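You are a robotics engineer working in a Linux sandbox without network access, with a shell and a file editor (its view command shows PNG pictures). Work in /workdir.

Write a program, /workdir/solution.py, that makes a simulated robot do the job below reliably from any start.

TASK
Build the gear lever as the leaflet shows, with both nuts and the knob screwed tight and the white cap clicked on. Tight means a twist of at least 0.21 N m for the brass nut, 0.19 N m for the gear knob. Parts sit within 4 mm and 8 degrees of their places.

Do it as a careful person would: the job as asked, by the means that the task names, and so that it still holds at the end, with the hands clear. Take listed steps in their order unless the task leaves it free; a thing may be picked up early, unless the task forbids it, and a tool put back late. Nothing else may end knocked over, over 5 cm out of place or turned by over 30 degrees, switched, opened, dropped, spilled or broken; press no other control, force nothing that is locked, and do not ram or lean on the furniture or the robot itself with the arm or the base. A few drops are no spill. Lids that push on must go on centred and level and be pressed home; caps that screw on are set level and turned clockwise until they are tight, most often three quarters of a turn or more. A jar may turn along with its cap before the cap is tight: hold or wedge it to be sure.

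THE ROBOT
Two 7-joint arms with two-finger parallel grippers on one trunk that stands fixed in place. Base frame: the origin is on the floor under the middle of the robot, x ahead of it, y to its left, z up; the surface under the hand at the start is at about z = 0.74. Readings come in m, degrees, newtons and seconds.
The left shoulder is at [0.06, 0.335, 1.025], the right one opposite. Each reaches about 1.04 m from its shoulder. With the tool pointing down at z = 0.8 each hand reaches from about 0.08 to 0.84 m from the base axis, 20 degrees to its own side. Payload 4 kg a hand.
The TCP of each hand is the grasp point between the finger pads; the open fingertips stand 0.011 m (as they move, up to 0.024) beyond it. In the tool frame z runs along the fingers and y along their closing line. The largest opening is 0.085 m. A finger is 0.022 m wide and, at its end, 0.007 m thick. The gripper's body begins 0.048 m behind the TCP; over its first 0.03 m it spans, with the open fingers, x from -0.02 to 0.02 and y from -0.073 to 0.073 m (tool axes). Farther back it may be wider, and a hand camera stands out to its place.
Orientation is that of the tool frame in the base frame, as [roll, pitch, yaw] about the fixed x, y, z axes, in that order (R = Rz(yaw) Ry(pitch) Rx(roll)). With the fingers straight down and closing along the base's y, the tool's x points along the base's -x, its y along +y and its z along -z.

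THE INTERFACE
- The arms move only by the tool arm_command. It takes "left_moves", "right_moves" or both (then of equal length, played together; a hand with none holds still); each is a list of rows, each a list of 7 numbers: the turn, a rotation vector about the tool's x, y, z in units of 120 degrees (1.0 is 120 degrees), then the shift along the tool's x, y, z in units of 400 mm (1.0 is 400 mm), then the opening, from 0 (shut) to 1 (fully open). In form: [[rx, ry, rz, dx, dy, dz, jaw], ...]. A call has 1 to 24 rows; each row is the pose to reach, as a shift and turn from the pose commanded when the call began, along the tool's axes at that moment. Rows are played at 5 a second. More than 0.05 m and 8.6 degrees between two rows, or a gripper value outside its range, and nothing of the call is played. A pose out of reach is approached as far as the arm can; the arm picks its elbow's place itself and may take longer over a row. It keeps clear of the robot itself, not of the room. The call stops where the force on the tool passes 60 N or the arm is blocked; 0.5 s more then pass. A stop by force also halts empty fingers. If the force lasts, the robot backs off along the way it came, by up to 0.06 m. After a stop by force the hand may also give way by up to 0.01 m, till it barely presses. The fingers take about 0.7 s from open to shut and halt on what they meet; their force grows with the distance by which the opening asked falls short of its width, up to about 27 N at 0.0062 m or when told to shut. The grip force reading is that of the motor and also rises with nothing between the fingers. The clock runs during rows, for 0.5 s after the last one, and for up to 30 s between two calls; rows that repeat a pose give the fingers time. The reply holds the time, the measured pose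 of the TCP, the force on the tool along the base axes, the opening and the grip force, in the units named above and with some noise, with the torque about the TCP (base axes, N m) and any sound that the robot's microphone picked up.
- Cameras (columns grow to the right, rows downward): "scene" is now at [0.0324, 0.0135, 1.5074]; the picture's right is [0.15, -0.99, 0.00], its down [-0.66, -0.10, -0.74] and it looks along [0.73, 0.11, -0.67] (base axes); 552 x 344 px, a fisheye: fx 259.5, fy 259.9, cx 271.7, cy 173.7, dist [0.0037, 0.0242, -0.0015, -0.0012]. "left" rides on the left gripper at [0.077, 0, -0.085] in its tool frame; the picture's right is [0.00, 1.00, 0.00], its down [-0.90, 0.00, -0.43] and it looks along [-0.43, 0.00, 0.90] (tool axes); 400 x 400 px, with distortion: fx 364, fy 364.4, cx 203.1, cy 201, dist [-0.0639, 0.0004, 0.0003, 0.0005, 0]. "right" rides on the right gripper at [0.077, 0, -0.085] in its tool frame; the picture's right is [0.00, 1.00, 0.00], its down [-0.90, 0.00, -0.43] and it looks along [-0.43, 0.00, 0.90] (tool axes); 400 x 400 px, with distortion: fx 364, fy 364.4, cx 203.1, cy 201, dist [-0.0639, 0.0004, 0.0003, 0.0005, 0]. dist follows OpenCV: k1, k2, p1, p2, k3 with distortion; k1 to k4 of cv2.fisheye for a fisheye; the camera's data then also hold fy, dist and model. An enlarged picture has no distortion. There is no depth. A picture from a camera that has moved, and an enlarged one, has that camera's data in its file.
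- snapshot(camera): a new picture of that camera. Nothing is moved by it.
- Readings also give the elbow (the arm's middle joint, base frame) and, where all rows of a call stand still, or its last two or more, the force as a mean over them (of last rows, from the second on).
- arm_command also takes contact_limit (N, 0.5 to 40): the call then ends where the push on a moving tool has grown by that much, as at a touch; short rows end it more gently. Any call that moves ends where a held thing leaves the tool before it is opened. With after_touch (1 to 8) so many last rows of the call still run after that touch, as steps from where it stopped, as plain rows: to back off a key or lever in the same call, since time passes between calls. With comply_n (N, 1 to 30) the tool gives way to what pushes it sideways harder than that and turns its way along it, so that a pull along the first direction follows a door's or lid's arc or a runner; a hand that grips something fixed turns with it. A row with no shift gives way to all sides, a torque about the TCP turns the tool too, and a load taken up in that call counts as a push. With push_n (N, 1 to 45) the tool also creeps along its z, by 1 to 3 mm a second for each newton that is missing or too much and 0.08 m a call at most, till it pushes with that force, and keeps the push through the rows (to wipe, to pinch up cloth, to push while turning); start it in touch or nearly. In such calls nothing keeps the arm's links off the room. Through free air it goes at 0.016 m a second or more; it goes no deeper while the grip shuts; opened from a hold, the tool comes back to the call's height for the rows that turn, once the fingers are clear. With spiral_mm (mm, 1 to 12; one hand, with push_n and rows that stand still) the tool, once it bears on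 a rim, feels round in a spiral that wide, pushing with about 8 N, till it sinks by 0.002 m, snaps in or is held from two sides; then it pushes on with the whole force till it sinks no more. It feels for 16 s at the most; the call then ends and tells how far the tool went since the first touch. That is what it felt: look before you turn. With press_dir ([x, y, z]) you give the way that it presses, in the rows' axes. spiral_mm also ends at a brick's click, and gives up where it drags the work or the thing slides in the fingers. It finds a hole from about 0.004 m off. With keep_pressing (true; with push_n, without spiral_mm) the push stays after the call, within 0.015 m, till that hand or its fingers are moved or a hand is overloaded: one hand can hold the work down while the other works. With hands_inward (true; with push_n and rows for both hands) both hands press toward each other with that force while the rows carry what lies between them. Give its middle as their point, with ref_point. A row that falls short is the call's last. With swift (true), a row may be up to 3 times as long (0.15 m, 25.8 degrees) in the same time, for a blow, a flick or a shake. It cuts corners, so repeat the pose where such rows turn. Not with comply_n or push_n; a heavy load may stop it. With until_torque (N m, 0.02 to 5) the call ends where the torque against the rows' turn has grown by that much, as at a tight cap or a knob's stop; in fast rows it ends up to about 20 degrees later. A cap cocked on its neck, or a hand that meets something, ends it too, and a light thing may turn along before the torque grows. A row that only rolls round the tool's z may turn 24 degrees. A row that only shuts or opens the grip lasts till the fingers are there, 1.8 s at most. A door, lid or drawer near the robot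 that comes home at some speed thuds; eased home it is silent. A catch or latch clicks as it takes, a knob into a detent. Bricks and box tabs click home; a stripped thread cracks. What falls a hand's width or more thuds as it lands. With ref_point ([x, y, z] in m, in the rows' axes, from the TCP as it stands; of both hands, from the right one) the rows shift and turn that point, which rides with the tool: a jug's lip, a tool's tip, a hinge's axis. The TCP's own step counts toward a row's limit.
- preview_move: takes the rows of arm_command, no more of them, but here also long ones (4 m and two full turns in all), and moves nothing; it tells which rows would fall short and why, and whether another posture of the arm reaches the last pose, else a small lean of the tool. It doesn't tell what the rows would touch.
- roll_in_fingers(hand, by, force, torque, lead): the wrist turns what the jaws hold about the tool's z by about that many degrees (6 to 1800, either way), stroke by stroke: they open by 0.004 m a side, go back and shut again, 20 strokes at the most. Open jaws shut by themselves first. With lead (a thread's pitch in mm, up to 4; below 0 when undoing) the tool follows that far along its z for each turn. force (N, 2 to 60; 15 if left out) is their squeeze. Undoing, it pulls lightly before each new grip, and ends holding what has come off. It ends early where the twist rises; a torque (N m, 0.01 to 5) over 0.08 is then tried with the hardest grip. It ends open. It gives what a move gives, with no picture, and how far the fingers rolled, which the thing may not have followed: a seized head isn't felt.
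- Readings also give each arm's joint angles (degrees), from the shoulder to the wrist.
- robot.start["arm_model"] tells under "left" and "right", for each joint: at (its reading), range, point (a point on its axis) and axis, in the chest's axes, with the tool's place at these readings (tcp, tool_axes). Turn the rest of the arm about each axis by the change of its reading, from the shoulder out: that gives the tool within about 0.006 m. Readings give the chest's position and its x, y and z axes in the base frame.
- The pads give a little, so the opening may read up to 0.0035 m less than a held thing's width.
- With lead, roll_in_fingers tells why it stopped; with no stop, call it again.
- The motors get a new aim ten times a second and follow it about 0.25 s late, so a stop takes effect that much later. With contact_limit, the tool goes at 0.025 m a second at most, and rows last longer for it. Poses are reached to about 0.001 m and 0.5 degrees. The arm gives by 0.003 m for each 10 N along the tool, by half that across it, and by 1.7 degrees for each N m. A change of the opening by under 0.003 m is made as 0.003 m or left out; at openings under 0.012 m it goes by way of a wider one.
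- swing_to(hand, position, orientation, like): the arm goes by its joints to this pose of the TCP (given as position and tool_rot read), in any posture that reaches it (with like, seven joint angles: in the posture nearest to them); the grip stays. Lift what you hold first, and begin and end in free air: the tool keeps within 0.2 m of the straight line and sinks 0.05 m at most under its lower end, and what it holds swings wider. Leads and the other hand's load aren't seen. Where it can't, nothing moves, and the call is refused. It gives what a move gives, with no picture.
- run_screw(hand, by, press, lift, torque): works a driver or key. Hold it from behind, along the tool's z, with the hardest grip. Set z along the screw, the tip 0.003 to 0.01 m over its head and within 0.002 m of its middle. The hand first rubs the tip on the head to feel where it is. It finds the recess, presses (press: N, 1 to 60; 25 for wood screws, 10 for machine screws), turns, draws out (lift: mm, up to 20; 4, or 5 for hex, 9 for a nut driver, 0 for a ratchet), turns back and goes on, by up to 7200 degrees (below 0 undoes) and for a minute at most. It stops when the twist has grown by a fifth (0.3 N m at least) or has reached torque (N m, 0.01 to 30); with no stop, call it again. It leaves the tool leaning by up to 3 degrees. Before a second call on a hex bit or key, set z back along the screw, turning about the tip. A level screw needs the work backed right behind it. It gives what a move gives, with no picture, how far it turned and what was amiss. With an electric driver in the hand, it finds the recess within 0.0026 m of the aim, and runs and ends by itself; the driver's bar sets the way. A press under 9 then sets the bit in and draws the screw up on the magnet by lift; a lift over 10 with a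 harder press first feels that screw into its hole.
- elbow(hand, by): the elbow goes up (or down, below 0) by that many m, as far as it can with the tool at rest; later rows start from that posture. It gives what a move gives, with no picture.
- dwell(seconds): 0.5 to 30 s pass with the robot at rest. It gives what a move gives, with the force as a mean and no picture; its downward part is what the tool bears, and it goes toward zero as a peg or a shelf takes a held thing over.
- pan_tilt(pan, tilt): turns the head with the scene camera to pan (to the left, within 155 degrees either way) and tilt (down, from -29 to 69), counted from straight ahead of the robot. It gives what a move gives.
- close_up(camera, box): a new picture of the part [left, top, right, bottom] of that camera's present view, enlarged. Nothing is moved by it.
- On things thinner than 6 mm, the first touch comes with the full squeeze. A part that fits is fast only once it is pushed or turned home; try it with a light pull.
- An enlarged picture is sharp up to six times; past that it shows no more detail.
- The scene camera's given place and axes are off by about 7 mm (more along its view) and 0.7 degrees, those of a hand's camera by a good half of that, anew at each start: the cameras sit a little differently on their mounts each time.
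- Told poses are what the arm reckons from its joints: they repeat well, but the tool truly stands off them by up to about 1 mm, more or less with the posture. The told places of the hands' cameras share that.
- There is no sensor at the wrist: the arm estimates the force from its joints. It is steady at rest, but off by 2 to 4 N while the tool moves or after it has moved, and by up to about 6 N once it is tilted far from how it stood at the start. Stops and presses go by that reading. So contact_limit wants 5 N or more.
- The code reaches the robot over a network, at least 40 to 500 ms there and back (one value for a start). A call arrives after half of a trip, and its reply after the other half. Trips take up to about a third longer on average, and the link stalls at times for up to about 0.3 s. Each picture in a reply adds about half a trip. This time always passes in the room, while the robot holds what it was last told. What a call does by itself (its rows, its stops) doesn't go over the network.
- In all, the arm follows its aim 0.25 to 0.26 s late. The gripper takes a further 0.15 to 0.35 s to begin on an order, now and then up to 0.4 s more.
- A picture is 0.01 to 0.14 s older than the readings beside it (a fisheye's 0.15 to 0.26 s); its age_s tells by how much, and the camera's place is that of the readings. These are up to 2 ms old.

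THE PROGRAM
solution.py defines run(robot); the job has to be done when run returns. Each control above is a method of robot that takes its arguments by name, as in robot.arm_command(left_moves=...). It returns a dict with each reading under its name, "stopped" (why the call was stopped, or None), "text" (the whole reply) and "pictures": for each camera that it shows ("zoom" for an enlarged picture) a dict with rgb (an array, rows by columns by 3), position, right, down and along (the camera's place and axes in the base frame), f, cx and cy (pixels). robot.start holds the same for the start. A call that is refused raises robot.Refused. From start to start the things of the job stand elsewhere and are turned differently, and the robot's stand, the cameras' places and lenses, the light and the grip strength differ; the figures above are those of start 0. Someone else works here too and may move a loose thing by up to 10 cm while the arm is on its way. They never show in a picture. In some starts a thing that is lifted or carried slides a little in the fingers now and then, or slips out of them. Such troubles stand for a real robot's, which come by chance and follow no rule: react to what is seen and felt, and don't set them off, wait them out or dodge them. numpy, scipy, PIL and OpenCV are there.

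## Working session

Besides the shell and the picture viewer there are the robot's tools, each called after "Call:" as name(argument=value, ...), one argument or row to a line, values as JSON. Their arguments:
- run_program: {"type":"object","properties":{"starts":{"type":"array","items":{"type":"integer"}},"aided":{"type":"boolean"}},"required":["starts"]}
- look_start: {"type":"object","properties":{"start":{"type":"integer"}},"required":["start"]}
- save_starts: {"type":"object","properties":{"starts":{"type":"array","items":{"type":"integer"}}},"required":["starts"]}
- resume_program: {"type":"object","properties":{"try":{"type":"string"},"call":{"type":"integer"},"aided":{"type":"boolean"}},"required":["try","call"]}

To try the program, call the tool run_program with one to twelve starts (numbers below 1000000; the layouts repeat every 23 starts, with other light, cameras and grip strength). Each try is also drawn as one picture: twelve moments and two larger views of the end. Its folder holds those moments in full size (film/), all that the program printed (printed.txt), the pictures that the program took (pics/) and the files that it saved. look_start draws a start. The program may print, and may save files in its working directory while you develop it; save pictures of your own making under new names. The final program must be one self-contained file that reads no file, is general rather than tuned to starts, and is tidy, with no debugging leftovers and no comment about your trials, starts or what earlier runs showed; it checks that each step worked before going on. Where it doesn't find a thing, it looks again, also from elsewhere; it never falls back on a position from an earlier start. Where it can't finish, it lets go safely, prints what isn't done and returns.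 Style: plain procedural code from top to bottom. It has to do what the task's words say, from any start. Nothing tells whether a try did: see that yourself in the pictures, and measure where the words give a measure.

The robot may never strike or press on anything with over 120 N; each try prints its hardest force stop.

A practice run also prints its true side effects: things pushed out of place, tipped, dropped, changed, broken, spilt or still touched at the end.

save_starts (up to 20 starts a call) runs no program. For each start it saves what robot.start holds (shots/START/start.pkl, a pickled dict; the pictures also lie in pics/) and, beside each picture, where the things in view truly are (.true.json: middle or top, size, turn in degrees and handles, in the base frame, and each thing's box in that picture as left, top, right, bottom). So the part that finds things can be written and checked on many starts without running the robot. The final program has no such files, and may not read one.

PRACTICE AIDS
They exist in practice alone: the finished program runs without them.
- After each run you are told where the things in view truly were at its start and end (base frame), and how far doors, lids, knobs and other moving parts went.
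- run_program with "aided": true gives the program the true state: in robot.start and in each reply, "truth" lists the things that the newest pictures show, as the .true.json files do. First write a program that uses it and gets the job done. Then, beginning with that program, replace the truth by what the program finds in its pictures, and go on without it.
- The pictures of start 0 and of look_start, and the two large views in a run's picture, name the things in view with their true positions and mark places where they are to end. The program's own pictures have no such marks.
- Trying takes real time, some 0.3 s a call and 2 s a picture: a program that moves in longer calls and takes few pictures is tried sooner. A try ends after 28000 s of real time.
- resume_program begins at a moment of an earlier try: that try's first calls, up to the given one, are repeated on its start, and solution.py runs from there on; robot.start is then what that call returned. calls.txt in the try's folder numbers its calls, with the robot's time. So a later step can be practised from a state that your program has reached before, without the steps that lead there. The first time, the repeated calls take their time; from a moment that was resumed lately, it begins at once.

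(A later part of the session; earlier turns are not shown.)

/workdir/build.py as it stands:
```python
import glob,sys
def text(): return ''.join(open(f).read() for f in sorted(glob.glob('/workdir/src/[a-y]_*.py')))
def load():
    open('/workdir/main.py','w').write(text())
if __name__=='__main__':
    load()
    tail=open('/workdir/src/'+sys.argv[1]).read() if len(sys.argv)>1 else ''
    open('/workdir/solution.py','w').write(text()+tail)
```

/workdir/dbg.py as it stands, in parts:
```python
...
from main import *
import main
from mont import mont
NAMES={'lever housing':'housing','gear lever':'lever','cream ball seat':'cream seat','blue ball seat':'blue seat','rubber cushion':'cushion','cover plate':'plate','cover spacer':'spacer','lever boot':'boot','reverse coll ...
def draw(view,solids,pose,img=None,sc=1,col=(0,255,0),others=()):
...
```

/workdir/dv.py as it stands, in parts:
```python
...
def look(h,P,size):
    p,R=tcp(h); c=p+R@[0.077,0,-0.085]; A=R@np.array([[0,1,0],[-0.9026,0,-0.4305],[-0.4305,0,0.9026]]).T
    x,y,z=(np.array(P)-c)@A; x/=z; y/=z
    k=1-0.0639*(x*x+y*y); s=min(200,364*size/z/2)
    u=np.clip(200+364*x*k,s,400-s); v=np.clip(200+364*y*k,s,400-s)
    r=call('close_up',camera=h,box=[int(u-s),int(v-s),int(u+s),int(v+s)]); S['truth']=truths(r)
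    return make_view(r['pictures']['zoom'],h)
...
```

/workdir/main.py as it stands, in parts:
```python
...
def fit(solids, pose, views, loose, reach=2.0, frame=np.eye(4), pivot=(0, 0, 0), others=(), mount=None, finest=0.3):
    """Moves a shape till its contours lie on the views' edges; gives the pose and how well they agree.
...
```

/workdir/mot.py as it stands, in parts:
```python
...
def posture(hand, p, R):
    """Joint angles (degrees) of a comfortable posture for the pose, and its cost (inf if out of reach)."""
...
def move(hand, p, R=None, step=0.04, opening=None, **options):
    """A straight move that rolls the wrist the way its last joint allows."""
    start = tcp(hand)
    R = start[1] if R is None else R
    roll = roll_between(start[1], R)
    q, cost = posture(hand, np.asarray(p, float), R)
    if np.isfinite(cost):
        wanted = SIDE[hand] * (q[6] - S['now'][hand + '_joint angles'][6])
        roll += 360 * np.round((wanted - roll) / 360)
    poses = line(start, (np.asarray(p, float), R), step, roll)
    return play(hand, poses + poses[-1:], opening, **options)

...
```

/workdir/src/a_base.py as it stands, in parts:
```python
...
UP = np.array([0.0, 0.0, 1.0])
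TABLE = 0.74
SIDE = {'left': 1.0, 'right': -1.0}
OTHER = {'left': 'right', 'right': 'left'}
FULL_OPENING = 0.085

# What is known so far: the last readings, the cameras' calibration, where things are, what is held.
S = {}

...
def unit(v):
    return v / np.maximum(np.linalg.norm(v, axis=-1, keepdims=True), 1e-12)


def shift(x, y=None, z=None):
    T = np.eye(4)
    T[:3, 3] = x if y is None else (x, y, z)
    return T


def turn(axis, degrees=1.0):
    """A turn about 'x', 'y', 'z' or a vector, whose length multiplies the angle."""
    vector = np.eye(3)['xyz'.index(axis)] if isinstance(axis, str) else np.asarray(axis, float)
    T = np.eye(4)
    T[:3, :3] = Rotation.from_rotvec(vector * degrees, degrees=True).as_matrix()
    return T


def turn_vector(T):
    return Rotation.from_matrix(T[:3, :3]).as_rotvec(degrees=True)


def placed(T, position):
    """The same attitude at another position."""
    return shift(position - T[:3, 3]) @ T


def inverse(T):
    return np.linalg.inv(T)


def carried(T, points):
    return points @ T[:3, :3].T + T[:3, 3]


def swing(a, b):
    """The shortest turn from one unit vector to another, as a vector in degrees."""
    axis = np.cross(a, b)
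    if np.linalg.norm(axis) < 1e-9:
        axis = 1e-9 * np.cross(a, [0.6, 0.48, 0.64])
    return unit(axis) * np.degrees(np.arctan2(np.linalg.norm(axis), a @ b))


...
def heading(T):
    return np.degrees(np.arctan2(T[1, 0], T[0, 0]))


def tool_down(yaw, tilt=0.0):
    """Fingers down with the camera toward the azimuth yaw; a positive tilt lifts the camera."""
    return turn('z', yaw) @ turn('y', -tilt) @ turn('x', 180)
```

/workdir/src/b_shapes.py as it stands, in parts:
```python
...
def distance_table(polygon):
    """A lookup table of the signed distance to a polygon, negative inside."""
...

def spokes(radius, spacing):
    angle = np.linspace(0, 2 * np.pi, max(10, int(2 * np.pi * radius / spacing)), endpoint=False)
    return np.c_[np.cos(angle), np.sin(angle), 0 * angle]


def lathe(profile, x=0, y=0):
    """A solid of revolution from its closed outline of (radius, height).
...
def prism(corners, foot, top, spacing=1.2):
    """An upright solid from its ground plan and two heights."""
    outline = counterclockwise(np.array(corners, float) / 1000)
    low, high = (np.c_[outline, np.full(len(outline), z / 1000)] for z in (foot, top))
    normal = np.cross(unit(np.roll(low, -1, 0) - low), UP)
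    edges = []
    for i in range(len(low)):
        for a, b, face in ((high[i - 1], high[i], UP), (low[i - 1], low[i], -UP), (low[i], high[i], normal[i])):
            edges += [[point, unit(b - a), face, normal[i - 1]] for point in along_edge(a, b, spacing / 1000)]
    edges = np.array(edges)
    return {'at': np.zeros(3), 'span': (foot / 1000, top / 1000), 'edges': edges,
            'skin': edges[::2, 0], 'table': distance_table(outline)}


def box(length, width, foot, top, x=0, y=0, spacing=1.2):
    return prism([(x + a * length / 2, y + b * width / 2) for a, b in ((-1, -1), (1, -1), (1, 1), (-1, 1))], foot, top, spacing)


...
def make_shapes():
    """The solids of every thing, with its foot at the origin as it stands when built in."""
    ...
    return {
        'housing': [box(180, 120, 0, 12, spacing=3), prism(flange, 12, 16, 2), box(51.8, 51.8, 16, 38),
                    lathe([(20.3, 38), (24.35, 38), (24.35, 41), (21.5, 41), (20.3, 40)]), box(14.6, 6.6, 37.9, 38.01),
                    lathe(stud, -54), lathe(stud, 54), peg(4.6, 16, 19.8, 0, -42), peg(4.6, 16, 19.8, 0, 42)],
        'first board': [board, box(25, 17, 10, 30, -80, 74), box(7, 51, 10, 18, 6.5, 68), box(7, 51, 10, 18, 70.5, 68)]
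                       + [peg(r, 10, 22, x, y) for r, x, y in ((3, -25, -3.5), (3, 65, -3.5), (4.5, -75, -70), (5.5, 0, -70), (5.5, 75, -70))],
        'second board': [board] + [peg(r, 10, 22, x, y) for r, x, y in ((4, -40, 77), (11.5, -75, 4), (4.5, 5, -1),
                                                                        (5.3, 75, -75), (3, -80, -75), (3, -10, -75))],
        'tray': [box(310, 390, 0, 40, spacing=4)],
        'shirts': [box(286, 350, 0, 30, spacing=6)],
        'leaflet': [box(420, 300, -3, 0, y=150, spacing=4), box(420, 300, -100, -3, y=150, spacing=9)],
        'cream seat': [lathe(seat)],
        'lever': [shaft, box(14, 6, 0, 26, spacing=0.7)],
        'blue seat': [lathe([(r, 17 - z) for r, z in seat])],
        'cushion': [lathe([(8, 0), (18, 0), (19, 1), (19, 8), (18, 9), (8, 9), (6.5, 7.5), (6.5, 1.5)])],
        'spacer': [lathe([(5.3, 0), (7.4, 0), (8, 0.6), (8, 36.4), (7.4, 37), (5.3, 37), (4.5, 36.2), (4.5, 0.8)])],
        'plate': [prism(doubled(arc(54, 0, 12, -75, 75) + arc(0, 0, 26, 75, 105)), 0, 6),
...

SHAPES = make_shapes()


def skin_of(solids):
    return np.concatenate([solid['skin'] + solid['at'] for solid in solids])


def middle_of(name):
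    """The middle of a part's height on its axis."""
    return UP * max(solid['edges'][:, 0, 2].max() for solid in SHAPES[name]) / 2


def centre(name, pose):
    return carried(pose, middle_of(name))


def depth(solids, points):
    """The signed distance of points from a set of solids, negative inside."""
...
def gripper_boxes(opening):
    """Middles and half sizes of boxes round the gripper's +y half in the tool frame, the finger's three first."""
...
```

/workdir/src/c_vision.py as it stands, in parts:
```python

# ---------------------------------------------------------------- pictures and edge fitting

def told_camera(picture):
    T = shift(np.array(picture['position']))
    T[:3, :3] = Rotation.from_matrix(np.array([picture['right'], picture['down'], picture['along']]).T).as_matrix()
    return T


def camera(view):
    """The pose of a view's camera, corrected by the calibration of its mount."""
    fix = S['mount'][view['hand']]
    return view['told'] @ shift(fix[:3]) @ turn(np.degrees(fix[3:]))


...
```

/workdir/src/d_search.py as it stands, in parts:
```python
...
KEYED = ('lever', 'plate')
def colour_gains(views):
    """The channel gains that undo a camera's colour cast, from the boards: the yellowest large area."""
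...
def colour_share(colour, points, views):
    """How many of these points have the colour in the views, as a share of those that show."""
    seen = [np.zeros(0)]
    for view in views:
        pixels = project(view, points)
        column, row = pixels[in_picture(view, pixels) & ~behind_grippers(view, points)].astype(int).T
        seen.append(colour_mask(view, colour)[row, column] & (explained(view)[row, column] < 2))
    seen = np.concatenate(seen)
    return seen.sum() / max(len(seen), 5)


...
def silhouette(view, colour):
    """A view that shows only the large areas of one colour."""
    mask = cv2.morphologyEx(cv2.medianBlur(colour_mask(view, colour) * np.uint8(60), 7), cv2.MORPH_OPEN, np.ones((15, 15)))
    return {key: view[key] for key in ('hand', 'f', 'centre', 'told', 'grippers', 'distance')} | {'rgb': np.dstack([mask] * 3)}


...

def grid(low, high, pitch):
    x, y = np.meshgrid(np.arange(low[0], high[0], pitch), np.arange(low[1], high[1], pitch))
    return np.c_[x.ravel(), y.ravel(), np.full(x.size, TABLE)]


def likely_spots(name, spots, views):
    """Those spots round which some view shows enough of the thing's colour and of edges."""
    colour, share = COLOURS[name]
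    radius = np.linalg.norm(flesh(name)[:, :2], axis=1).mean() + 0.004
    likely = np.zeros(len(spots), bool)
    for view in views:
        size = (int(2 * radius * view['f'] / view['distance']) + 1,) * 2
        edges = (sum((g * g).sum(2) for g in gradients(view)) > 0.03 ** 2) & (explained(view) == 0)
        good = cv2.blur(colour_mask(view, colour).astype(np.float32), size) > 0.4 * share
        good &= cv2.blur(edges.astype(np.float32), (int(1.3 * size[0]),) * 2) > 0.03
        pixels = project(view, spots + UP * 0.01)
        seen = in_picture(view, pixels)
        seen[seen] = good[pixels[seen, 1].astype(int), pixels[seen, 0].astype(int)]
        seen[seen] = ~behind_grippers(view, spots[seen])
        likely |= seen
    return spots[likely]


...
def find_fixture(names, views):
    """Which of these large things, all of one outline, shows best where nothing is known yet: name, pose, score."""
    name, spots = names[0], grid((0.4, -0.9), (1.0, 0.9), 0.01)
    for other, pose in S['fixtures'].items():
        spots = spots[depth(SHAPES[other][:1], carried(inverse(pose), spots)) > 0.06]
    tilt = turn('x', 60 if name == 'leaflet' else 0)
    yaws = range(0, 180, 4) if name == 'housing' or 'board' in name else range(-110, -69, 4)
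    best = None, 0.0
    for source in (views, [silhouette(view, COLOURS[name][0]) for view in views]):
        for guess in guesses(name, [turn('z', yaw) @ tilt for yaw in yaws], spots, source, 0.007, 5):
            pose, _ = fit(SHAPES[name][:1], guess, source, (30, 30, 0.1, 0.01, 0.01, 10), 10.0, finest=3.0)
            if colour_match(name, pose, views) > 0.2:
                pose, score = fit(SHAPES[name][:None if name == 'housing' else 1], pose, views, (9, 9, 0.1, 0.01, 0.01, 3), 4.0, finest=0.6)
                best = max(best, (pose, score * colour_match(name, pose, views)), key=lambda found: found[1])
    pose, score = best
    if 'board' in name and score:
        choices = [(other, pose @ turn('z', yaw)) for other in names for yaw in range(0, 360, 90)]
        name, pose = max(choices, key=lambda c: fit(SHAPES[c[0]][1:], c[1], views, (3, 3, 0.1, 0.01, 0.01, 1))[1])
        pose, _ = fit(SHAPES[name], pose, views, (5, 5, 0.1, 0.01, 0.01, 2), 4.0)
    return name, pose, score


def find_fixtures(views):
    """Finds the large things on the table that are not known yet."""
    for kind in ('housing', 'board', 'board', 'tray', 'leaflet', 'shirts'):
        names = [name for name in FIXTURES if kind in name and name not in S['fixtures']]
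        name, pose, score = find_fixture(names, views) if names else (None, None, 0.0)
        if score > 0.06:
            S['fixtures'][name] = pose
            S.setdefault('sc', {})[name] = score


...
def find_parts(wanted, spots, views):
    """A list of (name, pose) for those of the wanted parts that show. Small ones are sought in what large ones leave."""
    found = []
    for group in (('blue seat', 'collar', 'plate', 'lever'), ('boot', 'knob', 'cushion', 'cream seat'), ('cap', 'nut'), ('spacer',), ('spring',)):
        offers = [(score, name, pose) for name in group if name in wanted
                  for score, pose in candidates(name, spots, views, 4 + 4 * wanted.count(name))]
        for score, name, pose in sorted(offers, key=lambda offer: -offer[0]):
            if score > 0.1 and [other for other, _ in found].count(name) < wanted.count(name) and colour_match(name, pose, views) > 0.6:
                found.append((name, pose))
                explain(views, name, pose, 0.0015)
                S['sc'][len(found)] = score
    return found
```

```bash
cd /workdir; python3 - <<'E'
s=open('src/b_shapes.py').read()
s=s.replace("""    edges = np.array(edges)
    return {'at': np.zeros(3), 'span': (foot / 1000, top / 1000), 'edges': edges,
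            'skin': edges[::2, 0], 'table': distance_table(outline)}
""","""    solid = {'at': np.zeros(3), 'span': (foot / 1000, top / 1000), 'edges': np.array(edges), 'table': distance_table(outline)}
    face = grid(outline.min(0), outline.max(0), 0.004, top / 1000)
    return solid | {'skin': np.r_[solid['edges'][::2, 0], face[depth([solid], face) <= 0]]}
""")
s=s.replace('''def spokes(''','''def grid(low, high, pitch, z=TABLE):
    x, y = np.meshgrid(np.arange(low[0], high[0], pitch), np.arange(low[1], high[1], pitch))
    return np.c_[x.ravel(), y.ravel(), np.full(x.size, z)]


def spokes(''')
s=s.replace("SHAPES = make_shapes()\n\n\n","")
s=s.replace("[box(310, 390, 0, 40, spacing=4)]","[box(310, 390, 0, 40, spacing=4), lathe([(0, 40), (115, 40), (40, 150), (0, 150)])]")
s=s.replace("'tray': [box(310, 390,","'tray': [box(310, 390,")
open('src/b_shapes.py','w').write(s)
s=open('src/a_base.py').read()
s=s.replace("S = {}\n","S = {}\n# The solids of every thing. Those of the housing grow by each part that is built in.\nSHAPES = {}\n")
s=s.replace("FULL_OPENING = 0.085\n","""FULL_OPENING = 0.085
# A hand's camera in its tool frame.
LENS = np.array([[0, -0.9026, -0.4305, 0.077], [1, 0, 0, 0], [0, -0.4305, 0.9026, -0.085], [0, 0, 0, 1]])
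""")
open('src/a_base.py','w').write(s)
s=open('src/d_search.py').read()
a=s.index('def grid('); b=s.index('def likely_spots'); s=s[:a]+s[b:]
s=s.replace("""            S['fixtures'][name] = pose
            S.setdefault('sc', {})[name] = score
""","""            S['fixtures'][name] = pose
""").replace("                S['sc'][len(found)] = score\n","")
s=s.replace("def find_fixtures(views):","def find_fixtures(kinds, views):").replace("for kind in ('housing', 'board', 'board', 'tray', 'leaflet', 'shirts'):","for kind in kinds:").replace("Finds the large things on the table that are not known yet.","Finds those of these large things that are not known yet.")
open('src/d_search.py','w').write(s)
s=open('dbg.py').read()
s=s.replace("import main\n","import main\nSHAPES.update(make_shapes())\n")
open('dbg.py','w').write(s)
E
cat > src/e_room.py <<'E'


# ---------------------------------------------------------------- room for the gripper

MAP_CORNER = np.array([0.1, -1.0])
MAP_CELLS = (1050, 2000)


def gripper_points(opening):
    """Points on the gripper's skin in the tool frame, closest together on the fingers."""
    key = 'gripper', round(opening * 2000)
    if key not in S:
        points = []
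        for i, (middle, half, spacing) in enumerate(zip(*gripper_boxes(opening), (4, 5, 7, 9, 10, 15, 12, 20, 30))):
            cube = np.stack(np.meshgrid(*[np.linspace(-1, 1, int(2000 * h / spacing) + 2) for h in half]), -1).reshape(-1, 3)
            skin = middle + half * cube[np.abs(cube).max(1) == 1]
            points += [skin, skin * [1, -1, 1]] if i < 4 else [skin]
        S[key] = np.concatenate(points).astype(np.float32)
    return S[key]


def hand_points(hand):
    """Points on a gripper as it stands and on what it holds, in its tool frame."""
    points = gripper_points(max(S['opening'][hand], width(hand)))[::3]
    if hand in S['held']:
        name, grip = S['held'][hand]
        points = np.r_[points, carried(grip, skin_of(SHAPES[name])[::5])]
    return points


def map_cells(points):
    return tuple(np.clip((points[..., k] - MAP_CORNER[k]) * 1000, 0, MAP_CELLS[k] - 1).astype(np.int32) for k in (0, 1))


def relief(without=None, hand=None):
    """A map, in cells of 1 mm, of how high the known things stand: all but one part, and with one hand."""
    things = [*S['fixtures'].items(), *(part for part in S['parts'] if part is not without)]
    points = [carried(pose, np.r_[solid['skin'], solid['edges'][:, 0]] + solid['at']) for name, pose in things for solid in SHAPES[name]]
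    points = np.concatenate(points + [carried(tool(hand), hand_points(hand)) if hand else np.zeros((0, 3))])
    heights = np.full(MAP_CELLS, TABLE, np.float32)
    np.maximum.at(heights, map_cells(points), points[:, 2].astype(np.float32))
    return cv2.morphologyEx(heights, cv2.MORPH_CLOSE, np.ones((6, 6))[:5, :5])


def padded(heights, margin):
    """The map with everything wider by margin (mm) and a little higher; narrower if it is below zero."""
    brush = cv2.getStructuringElement(cv2.MORPH_ELLIPSE if margin < 6 else cv2.MORPH_RECT, (2 * abs(margin) + 1,) * 2)
    return (cv2.dilate if margin > 0 else cv2.erode)(heights, brush) + np.float32(margin / 1000 if margin > 6 else min(margin, 3) / 2000)


def intrusion(heights, poses, points):
    """For each tool pose: how far it would have to rise for these points to clear the map."""
    poses = np.asarray(poses, np.float32)
    world = points.astype(np.float32) @ poses[:, :3, :3].transpose(0, 2, 1) + poses[:, None, :3, 3]
    return (heights[map_cells(world)] - world[..., 2]).max(1)


def gap_to_gripper(opening, poses, points):
    """For each tool pose, given in another gripper's frame: how far these points stay from that gripper."""
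    poses = np.asarray(poses, np.float32)
    x, y, z = np.moveaxis(points @ poses[:, :3, :3].transpose(0, 2, 1) + poses[:, None, :3, 3], 2, 0)
    gap = np.full(len(poses), np.inf)
    for m, h in zip(*np.float32(gripper_boxes(opening))):
        outside = np.maximum(np.maximum(abs(x - m[0]) - h[0], abs(abs(y) - m[1]) - h[1]), abs(z - m[2]) - h[2])
        gap = np.minimum(gap, outside.min(1))
    return gap


def postures(hand, poses):
    """For each tool pose: how awkward the arm's best posture is (over 100: out of reach), and its last joint's angle."""
    upper, fore = 0.4207, 0.3143
    mirror = np.array([1.0, SIDE[hand], 1.0])
    x, z, position = (np.asarray(poses)[:, None, :3, k] * mirror for k in (0, 2, 3))
    reach = position - 0.3095 * z - [0.06, 0.335, 1.025]
    span = np.linalg.norm(reach, axis=-1, keepdims=True)
    along = reach / span
    above = unit(UP - along * along[..., 2:])
    swivel = np.radians(np.arange(-25.0, 76.0, 15))[:, None]
    foot = np.clip((upper ** 2 - fore ** 2 + span ** 2) / (2 * span), -upper, upper)
    elbow = foot * along + np.sqrt(upper ** 2 - foot ** 2) * (np.cos(swivel) * above + np.sin(swivel) * np.cross(above, along))
    ex, ey, ez = np.eye(3)
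    angles = []
    for link in (unit(elbow), unit(reach - elbow), z + 0 * elbow):
        a = np.arctan2((link * ey).sum(-1), (link * ex).sum(-1))[..., None]
        b = np.arccos(np.clip((link * ez).sum(-1), -1, 1))[..., None]
        ex, ey = np.cos(a) * ex + np.sin(a) * ey, np.cos(a) * ey - np.sin(a) * ex
        ex, ez = np.cos(b) * ex - np.sin(b) * ez, link
        angles += [a, b]
    angles = np.degrees(np.concatenate(angles + [np.arctan2(-(x * ey).sum(-1), -(x * ex).sum(-1))[..., None]], -1))
    slack = [150, 120, 150, 140, 115, 112, 164] - np.abs(angles)
    cost = ((np.degrees(swivel[:, 0]) - 20) / 60) ** 2 + (np.clip(1 - slack / 25, 0, 1) ** 2).sum(-1) + 100 * (slack < 0).any(-1)
    cost += 3 * np.maximum(0, 1 - angles[..., 5] / 25)
    span = span[:, 0, 0]
    best = np.arange(len(cost)), cost.argmin(1)
    return cost[best] + np.clip((span - 0.68) / 0.03, 0, 2) ** 2 + 100 * ((span > 0.726) | (span < 0.3)), angles[..., 6][best]
E
sed -i 's/np.ones((6, 6))\[:5, :5\]/np.ones((5, 5))/' src/e_room.py
cat > src/f_arm.py <<'E'


# ---------------------------------------------------------------- moving the arms

def call(control, **arguments):
    """Uses a control of the robot and keeps its readings."""
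    try:
        reply = getattr(S['robot'], control)(**arguments)
    except S['robot'].Refused as refusal:
        raise RuntimeError(f'{control} was refused: {refusal}') from None
    if 'left_position' in reply:
        S['now'] = reply
    return reply


def tool(hand):
    T = shift(np.array(S['now'][hand + '_position']))
    T[:3, :3] = Rotation.from_euler('xyz', S['now'][hand + '_tool_rot'], degrees=True).as_matrix()
    return T


def width(hand):
    return S['now'][hand + '_width']


def row(hand, step=np.eye(4), opening=None):
    """One row of arm_command; the jaws keep their last order unless a new opening is given."""
    if opening is not None:
        S['opening'][hand] = float(np.clip(opening, 0, FULL_OPENING))
    return [*(turn_vector(step) / 120).tolist(), *(step[:3, 3] / 0.4).tolist(), S['opening'][hand] / FULL_OPENING]


def command(hand, rows, **options):
    """Plays rows for one hand; gives why they were stopped, if they were."""
    return call('arm_command', **{hand + '_moves': rows}, **options)['stopped']


def jaws(hand, opening):
    command(hand, [row(hand, opening=opening)])


def play(hand, poses, **options):
    """Leads the TCP through poses in as many calls as it takes; gives why it was stopped, if it was."""
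    start = tool(hand)
    while poses:
        steps = [inverse(start) @ pose for pose in poses[:24]]
        count = next((i for i, step in enumerate(steps) if np.linalg.norm(turn_vector(step)) > 150), len(steps))
        stopped = command(hand, [row(hand, step) for step in steps[:count]], **options)
        if stopped:
            return stopped
        start, poses = poses[count - 1], poses[count:]
    return None


def roll_between(start, end):
    return heading(inverse(turn(swing(start[:3, 2], end[:3, 2])) @ start) @ end)


def line(start, end, step=0.04, roll=None):
    """Poses along a straight line; the tool's z swings the short way while the tool rolls about it."""
    bend = swing(start[:3, 2], end[:3, 2])
    roll = roll_between(start, end) if roll is None else roll
    way = (end - start)[:3, 3]
    count = int(np.ceil(max(np.linalg.norm(way) / step, np.hypot(np.linalg.norm(bend), roll) / 7.8, 1)))
    return [placed(turn(bend, t) @ start @ turn('z', roll * t), start[:3, 3] + way * t) for t in np.arange(1, count + 1) / count]


def arrive(hand, poses):
    """Plays poses through free air and makes sure that the hand got to the last."""
    stopped = play(hand, poses + poses[-1:])
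    if stopped:
        raise RuntimeError(f'the {hand} hand was stopped: {stopped}')
    miss = inverse(poses[-1]) @ tool(hand)
    if np.linalg.norm(miss[:3, 3]) > 0.008 or np.linalg.norm(turn_vector(miss)) > 4:
        raise RuntimeError(f'the {hand} hand fell short of its aim')


def glide(hand, goal, step=0.03):
    arrive(hand, line(tool(hand), goal, step))


def settle(hand, goal):
    """Glides to a pose and takes out what the arm lags behind it."""
    glide(hand, goal, 0.02)
    for _ in range(3):
        if np.linalg.norm((tool(hand) - goal)[:3, 3]) < 0.0003:
            break
        play(hand, [goal] * 2)


def feel(hand, goal, force=10):
    """Goes slowly toward a pose till the push has grown by force; gives how far it stayed short."""
    stopped = play(hand, line(tool(hand), goal, 0.005), contact_limit=force)
    if stopped and 'left the tool' in stopped:
        raise RuntimeError('the part slipped out of the fingers')
    return np.linalg.norm((tool(hand) - goal)[:3, 3]) if stopped else 0.0


def within_reach(hand, pose):
    """The pose, drawn in level toward the shoulder if the arm is too short for it."""
    reach = pose[:3, 3] - 0.3095 * pose[:3, 2] - [0.06, 0.335 * SIDE[hand], 1.025]
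    excess = np.hypot(*reach[:2]) - np.sqrt(max(0.715 ** 2 - reach[2] ** 2, 0.1))
    return shift(-max(excess, 0) * unit(reach * [1, 1, 0])) @ pose


def travel(hand, goal):
    """Takes a hand to a pose by the shortest of some routes that keeps clear of everything known."""
    if OTHER[hand] not in S['parked'] and OTHER[hand] not in S['held']:
        park(OTHER[hand])
    S['parked'].discard(hand)
    start, points = tool(hand), hand_points(hand)
    heights = relief(hand=OTHER[hand])
    near, far = padded(heights, 4), padded(heights, 18)
    roll = roll_between(start, goal)
    unwound = SIDE[hand] * (postures(hand, [goal])[1][0] - S['now'][hand + '_joint angles'][6])
    roll += 360 * round((unwound - roll) / 360)
    level, best = max(start[2, 3], goal[2, 3]), (np.inf, None)
    for rise, back in [(None, 0)] + [(rise, back) for back in (0, 0.12, 0.24) for rise in (0, 0.04, 0.08, 0.13, 0.2)]:
        if rise is None:
            poses = line(start, goal, roll=roll)
        else:
            first, last = (within_reach(hand, shift(0, 0, level + rise - pose[2, 3]) @ pose) for pose in (start, goal))
            across = line(first, last, 0.03 if back else 0.04, roll)
            across = line(first, last, 0.03 * len(across) / (len(across) + 200 * back) + 0.01 * (not back), roll)
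            across = [within_reach(hand, shift(-back * np.sin(np.pi * (i + 1) / len(across)), 0, 0) @ pose) for i, pose in enumerate(across)]
            poses = line(start, first) + across + line(last, goal)
        steps = np.linalg.norm(np.diff(np.array([start] + poses)[:, :3, 3], axis=0), axis=1)
        dense = np.r_[poses, (np.array([start] + poses[:-1]) + poses) / 2]
        cost = len(poses) + 10 * (postures(hand, poses)[0] > 100).sum() + 1000 * (steps > 0.048).sum()
        if cost < best[0]:
            cost += 6 * (intrusion(far, dense, points) > 0).sum() + 200 * (intrusion(near, dense, points) > 0).sum()
            best = min(best, (cost, poses), key=lambda route: route[0])
    arrive(hand, best[1])


def park(hand):
    """Takes a hand out to its own side, where the other one cannot meet it."""
    S['parked'].update(SIDE)
    try:
        travel(hand, shift(0.4, 0.5 * SIDE[hand], 1.0) @ tool_down(20 * SIDE[hand]))
    finally:
        S['parked'].clear()
    S['parked'].add(hand)
E
cat > src/g_look.py <<'E'


# ---------------------------------------------------------------- looking

def zoom(hand, box):
    """A view of a part of a hand camera's field."""
    picture = call('close_up', camera=hand, box=[int(edge) for edge in box])['pictures']['zoom']
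    return {'hand': hand, 'rgb': picture['rgb'], 'f': picture['f'], 'centre': np.array([picture['cx'], picture['cy']]),
            'told': told_camera(picture), 'grippers': [(tool(side), width(side)) for side in SIDE]}


def look(hand, target, size):
    """An enlarged view, about size wide, of a point that the hand's camera faces."""
    x, y, z = carried(inverse(camera({'hand': hand, 'told': tool(hand) @ LENS})), target)
    half = np.clip(182 * size / z, 34, 200)
    u, v = np.clip(200 + 364 * np.array([x, y]) / z * (1 - 0.064 * (x * x + y * y) / z ** 2), half, 400 - half)
    return zoom(hand, [u - half, v - half, u + half, v + half]) | {'distance': z}


def overview(hand):
    """The whole field of a hand's camera at twice its sharpness, joined from four enlarged views."""
    quarters = [zoom(hand, [u, v, u + 210, v + 210]) for v in (0, 190) for u in (0, 190)]
    joined, filled = np.zeros((756, 756, 3), np.float32), np.zeros((756, 756), bool)
    for quarter in quarters:
        scale = quarters[0]['f'] / quarter['f']
        warp = np.c_[scale * np.eye(2), 378 - scale * quarter['centre']]
        new = cv2.warpAffine(quarter['rgb'], warp, (756, 756), borderMode=cv2.BORDER_REPLICATE).astype(np.float32)
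        own = cv2.warpAffine(np.ones(quarter['rgb'].shape[:2], np.uint8), warp, (756, 756), flags=cv2.INTER_NEAREST) > 0
        if (own & filled).any():
            new *= joined[own & filled].mean() / new[own & filled].mean()
        joined[own | ~filled] = new[own | ~filled]
        filled |= own
    return quarters[0] | {'rgb': np.clip(joined, 0, 255).astype(np.uint8), 'centre': np.array([378.0, 378.0]), 'distance': 0.45}


def survey(hand, nearer=0.0):
    """Overviews of a hand's side of the table."""
    views = []
    for x, y in ((0.68, 0.46), (0.59, 0.32), (0.68, 0.18), (0.59, 0.04)):
        attitude = tool_down(0, 25.5)
        station = np.array([x - nearer, y * SIDE[hand] - 0.03, TABLE + 0.45])
        travel(hand, placed(attitude, station - attitude[:3, :3] @ LENS[:3, 3]))
        views.append(overview(hand))
    return views


def sight_from(azimuth, slant):
    return (turn('z', azimuth) @ turn('y', slant))[:3, 2]


def toward_shoulder(hand, point):
    return np.degrees(np.arctan2(0.335 * SIDE[hand] - point[1], 0.06 - point[0]))


def look_round(hand, target, size, sights, many, without=None):
    """Views of a point along the first few of these sights that are open and within the hand's reach."""
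    views, heights = [], relief(without, OTHER[hand])
    clear, nearest = padded(relief(None, OTHER[hand]), 22), max(0.2, 1.4 * size)
    for sight in sights:
        ray = target + sight * np.arange(0.2 * size + 0.01, nearest, 0.002)[:, None]
        if len(views) == many or (OTHER[hand] not in S['held'] and (heights[map_cells(ray)] > ray[:, 2] + 0.004).sum() > 6):
            continue
        ranges = np.repeat(nearest + np.array([0, 0.05, 0.12]), 12)
        poses = [shift(target + sight * distance) @ turn(swing(UP, -sight)) @ turn('z', 30 * i) @ inverse(LENS) for i, distance in enumerate(ranges)]
        cost, joint = postures(hand, poses)
        cost += 15 * ranges + np.abs(joint - S['now'][hand + '_joint angles'][6]) / 100 + np.abs(joint) / 200
        cost += 100 * (intrusion(clear, poses, hand_points(hand)) > 0)
        if cost.min() < 100:
            travel(hand, poses[cost.argmin()])
            views.append(look(hand, target, size))
    if not views:
        raise RuntimeError('there is no open view')
    return views


def sights_from_above(hand, target):
    home = toward_shoulder(hand, target)
    return [sight_from(home + side, slant) for side, slant in
            ((-65, 38), (0, 12), (65, 38), (0, 42), (-30, 30), (30, 30), (-120, 22), (120, 22), (0, 25))]


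def calibrate(hand):
    """Measures how a hand's camera sits on its mount, from views of the housing with the wrist turned."""
    pose, views = S['fixtures']['housing'], []
    target = pose[:3, 3] + UP * 0.05
    for roll, tilt, distance in ((0, 35, 0.22), (-100, 20, 0.27), (100, 20, 0.27), (0, 50, 0.4)):
        attitude = tool_down(toward_shoulder(hand, target) + 180, tilt) @ turn('z', roll * SIDE[hand])
        travel(hand, within_reach(hand, placed(attitude, target - carried(attitude @ LENS, UP * distance))))
        views.append(look(hand, target, 0.2))
    for reach in (10.0, 3.0):
        pose, score = fit(SHAPES['housing'], pose, views, (10, 10, 0.02, 0.01, 0.01, 5), reach, mount=hand)
    if score < 0.3:
        S['mount'][hand] = np.zeros(6)
        del S['fixtures']['housing']
        raise RuntimeError('the housing is not where it seemed to be')
    S['fixtures']['housing'] = pose


def nearer_hand(point):
    return 'left' if point[1] > 0 else 'right'


def close_look(part):
    """Close views of a loose part."""
    name, target = part[0], centre(*part)
    hand = nearer_hand(target)
    if width(hand) < 0.06:
        jaws(hand, FULL_OPENING)
    return look_round(hand, target, 0.19 if name in KEYED else 0.09, sights_from_above(hand, target), 3, part)
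E
cat > src/h_run.py <<'E'


def begin(robot):
    S.clear()
    SHAPES.update(make_shapes())
    S.update(robot=robot, now=robot.start, fixtures={}, parts=[], held={}, parked=set(), gains={},
             opening={hand: min(FULL_OPENING, robot.start[hand + '_width']) for hand in SIDE}, mount={hand: np.zeros(6) for hand in SIDE})
E
cat > src/z_collect.py <<'E'


import pickle,time,sys
sys.path.insert(0,'/workdir')
NAMES={'lever housing':'housing','gear lever':'lever','cream ball seat':'cream seat','blue ball seat':'blue seat','rubber cushion':'cushion','cover plate':'plate','cover spacer':'spacer','lever boot':'boot','reverse collar':'collar','collar spring':'spring','brass nut':'nut','gear knob':'knob','gate cap':'cap'}
PARTS=['cream seat','lever','blue seat','cushion','spacer','spacer','plate','nut','nut','boot','collar','spring','knob','cap']
def bare(vs): return [{k:v[k] for k in ('hand','rgb','f','centre','told','grippers','distance')} for v in vs]
def run(robot):
    cv2.setNumThreads(1)
    begin(robot); T={}; _call=globals()['call']
    def spy(control,**a):
        r=_call(control,**a)
        for t in r.get('truth',[]):
            if t['name'] in NAMES: T[t['name'],tuple(t['centre'])]=t
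        return r
    globals()['call']=spy
    V=[]; D={}
    for hand in SIDE:
        views=survey(hand); S['gains'][hand]=colour_gains(views); find_fixtures(['housing'],views); calibrate(hand); V+=bare(views)
        print(hand,(S['mount'][hand]*1000).round(1),S['fixtures']['housing'][:2,3].round(4),S['now']['time_s'])
    find_fixtures(['board','board','tray','leaflet','shirts'],V); V=bare(V)
    D.update(V=V,mount=S['mount'],gains=S['gains'],fixtures=S['fixtures'],T=list(T.values()),close=[])
    pickle.dump(D,open('data.pkl','wb'))
    for t in D['T']:
        n=NAMES[t['name']]
        if n!='housing': S['parts'].append((n,shift(np.array(t['centre']))@turn('y',t['tilt']*(n!='lever' or t['tilt']>20))@shift(-middle_of(n))))
    for part in sorted(S['parts'],key=lambda p:-p[1][1,3]):
        try: D['close'].append((part,bare(close_look(part))))
        except RuntimeError as e: print(part[0],e)
    pickle.dump(D,open('data.pkl','wb')); print([len(c[1]) for c in D['close']],S['now']['time_s'])
E
python3 build.py z_collect.py; python3 - <<'E'
from dbg import *
import mot
rng=np.random.default_rng(0)
P=[shift(rng.uniform(0.4,0.8),rng.uniform(-0.1,0.5),0.85)@tool_down(rng.uniform(-180,180),rng.uniform(0,40)) for _ in range(8)]
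for h in SIDE:
  c,j=postures(h,P)
  for p,a,b in zip(P,c,j):
    q,k=mot.posture(h,p[:3,3],p[:3,:3]); print(h,round(a,1),round(b),'|',round(k,1),None if q is None else round(q[6]))
print(len(gripper_points(0.04)))
E
```

```text
left 0.0 131 | 0.0 130
left 0.0 -79 | 0.0 -81
left 0.0 -117 | 0.0 -118
left 205.4 -115 | inf None
left 0.0 66 | 0.0 64
left 0.1 -145 | 0.0 -142
left 206.8 161 | inf None
left 0.0 -101 | 0.0 -103
right 103.6 157 | inf None
right 104.0 -14 | inf None
right 205.2 59 | inf None
right 2.2 61 | inf None
right 104.5 -114 | inf None
right 0.3 -45 | 0.2 -47
right 206.0 140 | inf None
right 104.0 24 | inf None
2184
```

```bash
cd /workdir; python3 - <<'E'
s=open('src/f_arm.py').read()
a=s.index('def line('); b=s.index('def arrive')
s=s[:a]+'''def between(start, end, roll, share):
    """A pose part of the way along a straight line; the tool's z swings the short way while the tool rolls about it."""
    attitude = turn(swing(start[:3, 2], end[:3, 2]), share) @ start @ turn('z', roll * share)
    return placed(attitude, (start + share * (end - start))[:3, 3])


def line(start, end, step=0.04, roll=None):
    roll = roll_between(start, end) if roll is None else roll
    bend = np.linalg.norm(swing(start[:3, 2], end[:3, 2]))
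    count = int(np.ceil(max(np.linalg.norm((end - start)[:3, 3]) / step, np.hypot(bend, roll) / 7.8, 1)))
    return [between(start, end, roll, (i + 1) / count) for i in range(count)]


'''+s[b:]
a=s.index('def travel(')
s=s[:a]+'''def route(hand, goal):
    """The poses of the shortest of some ways to a goal that keeps clear of everything known."""
    start, points, heights = tool(hand), hand_points(hand), relief(hand=OTHER[hand])
    near, far = padded(heights, 4), padded(heights, 18)
    roll = roll_between(start, goal)
    unwound = SIDE[hand] * (postures(hand, [goal])[1][0] - S['now'][hand + '_joint angles'][6])
    roll += 360 * round((unwound - roll) / 360)
    ways = [line(start, goal, roll=roll)]
    for rise in (0, 0.04, 0.08, 0.13, 0.2):
        first, last = (within_reach(hand, shift(0, 0, max(start[2, 3], goal[2, 3]) + rise - pose[2, 3]) @ pose) for pose in (start, goal))
        for back in (0, 0.12, 0.24):
            middle = within_reach(hand, shift(-back, 0, 0) @ between(first, last, roll, 0.5))
            ways.append(line(start, first) + line(first, middle, roll=roll / 2) + line(middle, last, roll=roll / 2) + line(last, goal))
    best = np.inf, None
    for poses in sorted(ways, key=len):
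        if len(poses) < best[0]:
            dense = np.r_[poses, (np.array([start] + poses[:-1]) + poses) / 2]
            cost = len(poses) + 10 * (postures(hand, poses)[0] > 100).sum()
            cost += 6 * (intrusion(far, dense, points) > 0).sum() + 200 * (intrusion(near, dense, points) > 0).sum()
            best = min(best, (cost, poses), key=lambda way: way[0])
    return best[1]


def park(hand):
    """Takes a hand out to its own side, where the other one cannot meet it."""
    goal = shift(0.4, 0.52 * SIDE[hand], 1.0) @ tool_down(20 * SIDE[hand])
    if np.linalg.norm((tool(hand) - goal)[:3, 3]) > 0.02:
        arrive(hand, route(hand, goal))


def travel(hand, goal):
    """Takes a hand to a pose, with the other one out of the way unless that holds something."""
    if OTHER[hand] not in S['held']:
        park(OTHER[hand])
    arrive(hand, route(hand, goal))
'''
open('src/f_arm.py','w').write(s)
E
sed -i 's/ parked=set(),//' src/h_run.py; python3 build.py z_collect.py
```

```text
(no output)
```

Call:
run_program(
  starts=[3,9],
  aided=true,
)

```text
start 3: the program ran to its end; ended at 257 s after 143 calls; force stops 0; side effects: none; picture: runs/016_start3/film.png
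truly, at the start (base frame, m): lever housing middle [0.645, 0.041, 0.792], turned -159.0 degrees; gear lever middle [0.74, 0.369, 0.826], turned -85.0 degrees; cream ball seat middle [0.665, 0.381, 0.759], turned 74.0 degrees; blue ball seat middle [0.665, 0.174, 0.759], turned 28.0 degrees; rubber cushion middle [0.596, 0.351, 0.754], turned -85.0 degrees; cover plate middle [0.745, 0.271, 0.765], turned -4.0 degrees; cover spacer middle [0.652, 0.252, 0.768], turned 175.0 degrees; lever boot middle [0.577, -0.235, 0.766], turned 47.0 degrees; reverse collar middle [0.603, -0.32, 0.758], turned -125.0 degrees; collar spring middle [0.752, -0.325, 0.759], turned -3.0 degrees; brass nut middle [0.606, -0.12, 0.754], turned 0.0 degrees; brass nut middle [0.782, -0.222, 0.752], turned -29.0 degrees; gear knob middle [0.761, -0.099, 0.76], turned -85.0 degrees; gate cap middle [0.768, -0.281, 0.755], turned -141.0 degrees; second yellow parts board middle [0.658, -0.255, 0.751], turned -90.0 degrees; first yellow parts board middle [0.672, 0.283, 0.755], turned -85.0 degrees
truly, at the end (base frame, m): lever housing middle [0.645, 0.041, 0.792], turned -159.0 degrees; gear lever middle [0.74, 0.369, 0.826], turned -85.0 degrees; cream ball seat middle [0.665, 0.381, 0.759], turned 74.0 degrees; blue ball seat middle [0.665, 0.174, 0.759], turned 28.0 degrees; rubber cushion middle [0.596, 0.351, 0.754], turned -85.0 degrees; cover plate middle [0.745, 0.271, 0.765], turned -4.0 degrees; cover spacer middle [0.652, 0.252, 0.768], turned 175.0 degrees; cover spacer middle [0.605, 0.424, 0.748], turned 3.0 degrees; lever boot middle [0.577, -0.235, 0.766], turned 47.0 degrees; reverse collar middle [0.603, -0.32, 0.758], turned -125.0 degrees; collar spring middle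 [0.752, -0.325, 0.759], turned -3.0 degrees; brass nut middle [0.606, -0.12, 0.754], turned 0.0 degrees; brass nut middle [0.782, -0.222, 0.752], turned -29.0 degrees; gear knob middle [0.761, -0.099, 0.76], turned -85.0 degrees; gate cap middle [0.768, -0.281, 0.755], turned -141.0 degrees; second yellow parts board middle [0.658, -0.255, 0.751], turned -90.0 degrees
left [-0.4 -0.2  4.  -1.8  1.  -8.6] [0.6475 0.0406] 43.4
right [-0.7  6.2  2.2  2.4 -2.2 -6.3] [0.6453 0.0409] 77.4
spring the right hand was stopped: stopped in row 2 (right hand): the arm was blocked (upper arm on something outside); the commanded pose is now the measured one
[3, 3, 3, 3, 3, 3, 3, 3, 3, 3, 3, 3, 3] 257.1

start 9: the program ran to its end; ended at 257 s after 149 calls; force stops 0; side effects: none; picture: runs/016_start9/film.png
truly, at the start (base frame, m): lever housing middle [0.642, -0.086, 0.792], turned -90.0 degrees; gear lever middle [0.679, 0.096, 0.756], turned -7.0 degrees; cream ball seat middle [0.588, 0.12, 0.759], turned -90.0 degrees; blue ball seat middle [0.588, 0.195, 0.759], turned -90.0 degrees; rubber cushion middle [0.644, 0.255, 0.754], turned -91.0 degrees; cover plate middle [0.727, 0.122, 0.766], turned -89.0 degrees; cover spacer middle [0.802, 0.085, 0.748], turned 91.0 degrees; cover spacer middle [0.615, 0.048, 0.748], turned -179.0 degrees; lever boot middle [0.639, -0.222, 0.763], turned -160.0 degrees; reverse collar middle [0.766, -0.411, 0.758], turned -170.0 degrees; collar spring middle [0.566, -0.394, 0.759], turned 143.0 degrees; brass nut middle [0.582, -0.312, 0.757], turned -31.0 degrees; brass nut middle [0.634, -0.373, 0.757], turned -78.0 degrees; gear knob middle [0.75, -0.261, 0.77], turned 102.0 degrees; gate cap middle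 [0.694, -0.407, 0.755], turned -153.0 degrees; second yellow parts board middle [0.658, -0.355, 0.751], turned -90.0 degrees
truly, at the end (base frame, m): lever housing middle [0.642, -0.086, 0.792], turned -90.0 degrees; gear lever middle [0.679, 0.096, 0.756], turned -7.0 degrees; cream ball seat middle [0.588, 0.12, 0.759], turned -90.0 degrees; blue ball seat middle [0.588, 0.195, 0.759], turned -90.0 degrees; rubber cushion middle [0.644, 0.255, 0.754], turned -91.0 degrees; cover plate middle [0.727, 0.122, 0.766], turned -89.0 degrees; cover spacer middle [0.802, 0.085, 0.748], turned 91.0 degrees; cover spacer middle [0.615, 0.048, 0.748], turned -179.0 degrees; lever boot middle [0.639, -0.222, 0.763], turned -160.0 degrees; reverse collar middle [0.766, -0.411, 0.758], turned -170.0 degrees; brass nut middle [0.582, -0.312, 0.757], turned -31.0 degrees; brass nut middle [0.634, -0.373, 0.757], turned -78.0 degrees; gear knob middle [0.75, -0.261, 0.77], turned 102.0 degrees; gate cap middle [0.694, -0.407, 0.755], turned -153.0 degrees; second yellow parts board middle [0.658, -0.355, 0.751], turned -90.0 degrees; folded work t-shirt middle [0.704, -0.639, 0.749], turned -91.0 degrees
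left [ 2.6 -2.1 -0.4  5.5  4.2 -2. ] [ 0.6432 -0.0855] 40.9
right [ 1.3  2.4  2.2 -3.3  4.6  0.4] [ 0.6406 -0.0852] 71.7
[3, 3, 3, 3, 3, 3, 3, 3, 3, 3, 3, 3, 3, 3] 257.2
```

```bash
cd /workdir; ls runs/016_start3 runs/016_start3/film; grep -n -i -B3 -A2 "block" runs/016_start3/calls.txt | head; tail -22 runs/016_start3/calls.txt | tr '\n' ';'
```

```text
runs/016_start3:
calls.txt
data.pkl
film
film.png
pics
printed.txt
solution.py

runs/016_start3/film:
00_0s.png
01_13s.png
02_37s.png
03_49s.png
04_60s.png
05_111s.png
06_130s.png
07_159s.png
08_181s.png
09_201s.png
10_240s.png
11_257s.png
122 219.1 s close_up;123 223.3 s arm_command;124 223.4 s close_up;125 227.9 s arm_command;126 228.0 s close_up;127 230.5 s arm_command;128 230.6 s close_up;129 235.4 s arm_command;130 235.6 s close_up;131 240.2 s arm_command;132 240.3 s close_up;133 242.3 s arm_command;134 242.5 s close_up;135 245.8 s arm_command;136 246.0 s close_up;137 250.2 s arm_command;138 250.3 s close_up;139 252.4 s arm_command;140 252.6 s close_up;141 255.9 s arm_command;142 256.1 s close_up;143 257.1 s arm_command;
```

View /workdir/runs/016_start3/film.png

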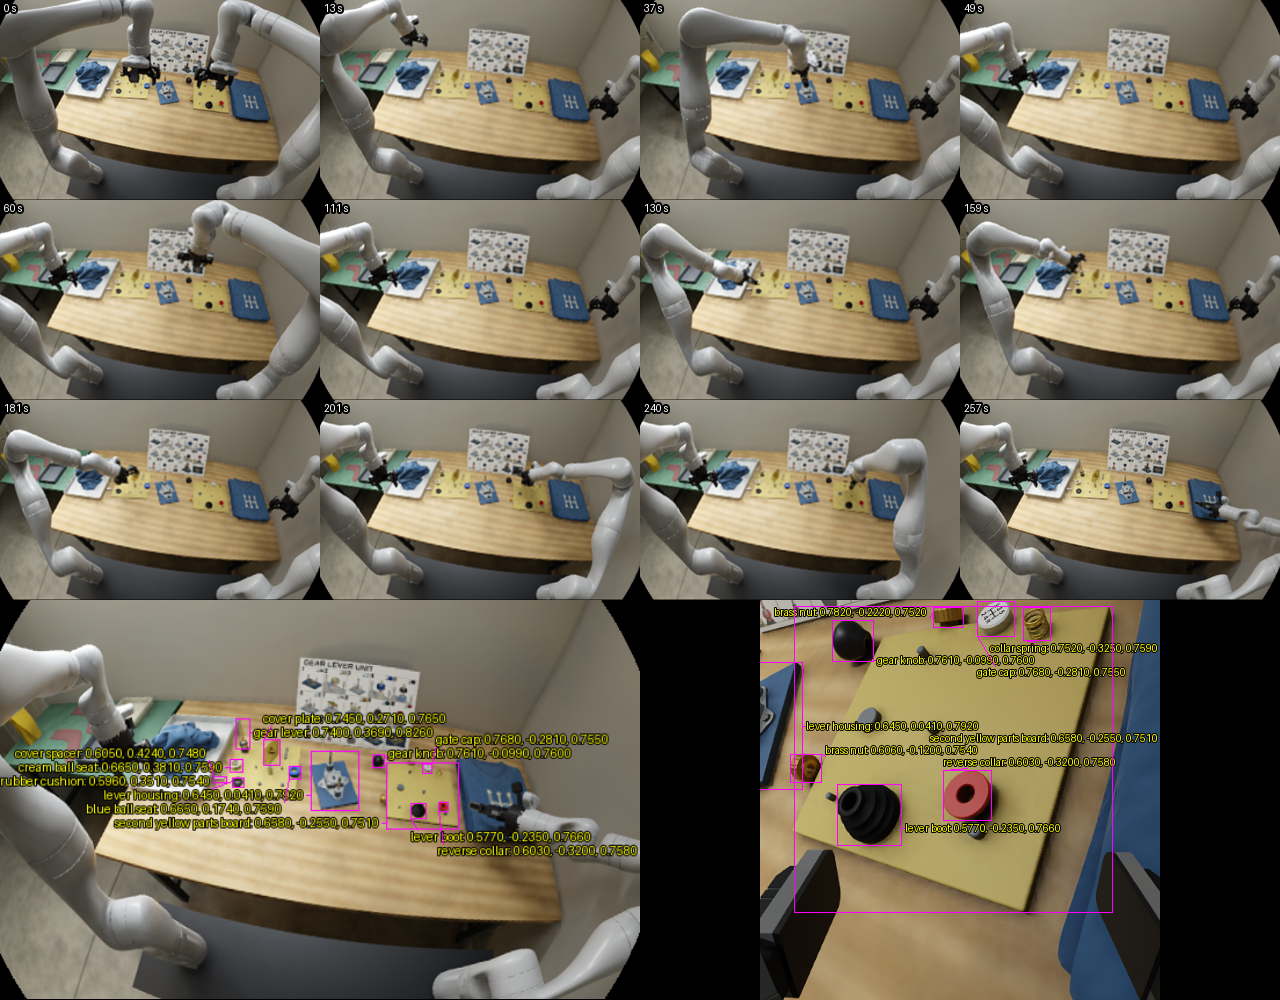

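```bash
cd /workdir; cat > solution.py <<'E'
def run(robot):
    s=robot.start
    print({k:s[k] for k in s if k.startswith('right')})
    r=robot.elbow(hand='right',by=0.15); print(r['right_elbow'],r['right_joint angles'],r['stopped'],r['time_s']-s['time_s'])
    r=robot.pan_tilt(pan=-50,tilt=30); r=robot.snapshot(camera='scene')
E
python3 - <<'E'
import pickle,numpy as np,cv2
ims=[]
for s in (3,5,7):
    d=pickle.load(open(f'/workdir/shots/{s}/start.pkl','rb'))['pictures']['scene']
    K=np.array([[d['f'],0,d['cx']],[0,d['fy'],d['cy']],[0,0,1]]); R=np.array([d['right'],d['down'],d['along']])
    X,Y=np.meshgrid(np.arange(1.4,-0.1,-0.004),np.arange(1.0,-1.2,-0.004),indexing='ij'); P=np.stack([X,Y,0*X+0.74],-1).reshape(-1,3)
    L=(P-d['position'])@R.T; u=cv2.fisheye.projectPoints(L[None],np.zeros(3),np.zeros(3),K,np.array(d['dist'])[:4])[0].reshape(X.shape+(2,)).astype(np.float32)
    im=cv2.remap(d['rgb'][:,:,::-1].copy(),u,None,1)
    for y in np.arange(-1.0,-0.55,0.1): c=int((1-y)/0.004); cv2.line(im,(c,0),(c,375),(0,255,255),1); cv2.putText(im,'%d'%round(-y*10),(c,12),0,0.4,(0,0,255))
    for x in (1.0,1.1,1.2): r=int((1.4-x)/0.004); cv2.line(im,(0,r),(60,r),(0,255,255),1); cv2.putText(im,'%.1f'%x,(0,r),0,0.4,(0,0,255))
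    ims.append(im)
cv2.imwrite('/tmp/s.png',np.hstack(ims))
E
```

```text
(no output)
```

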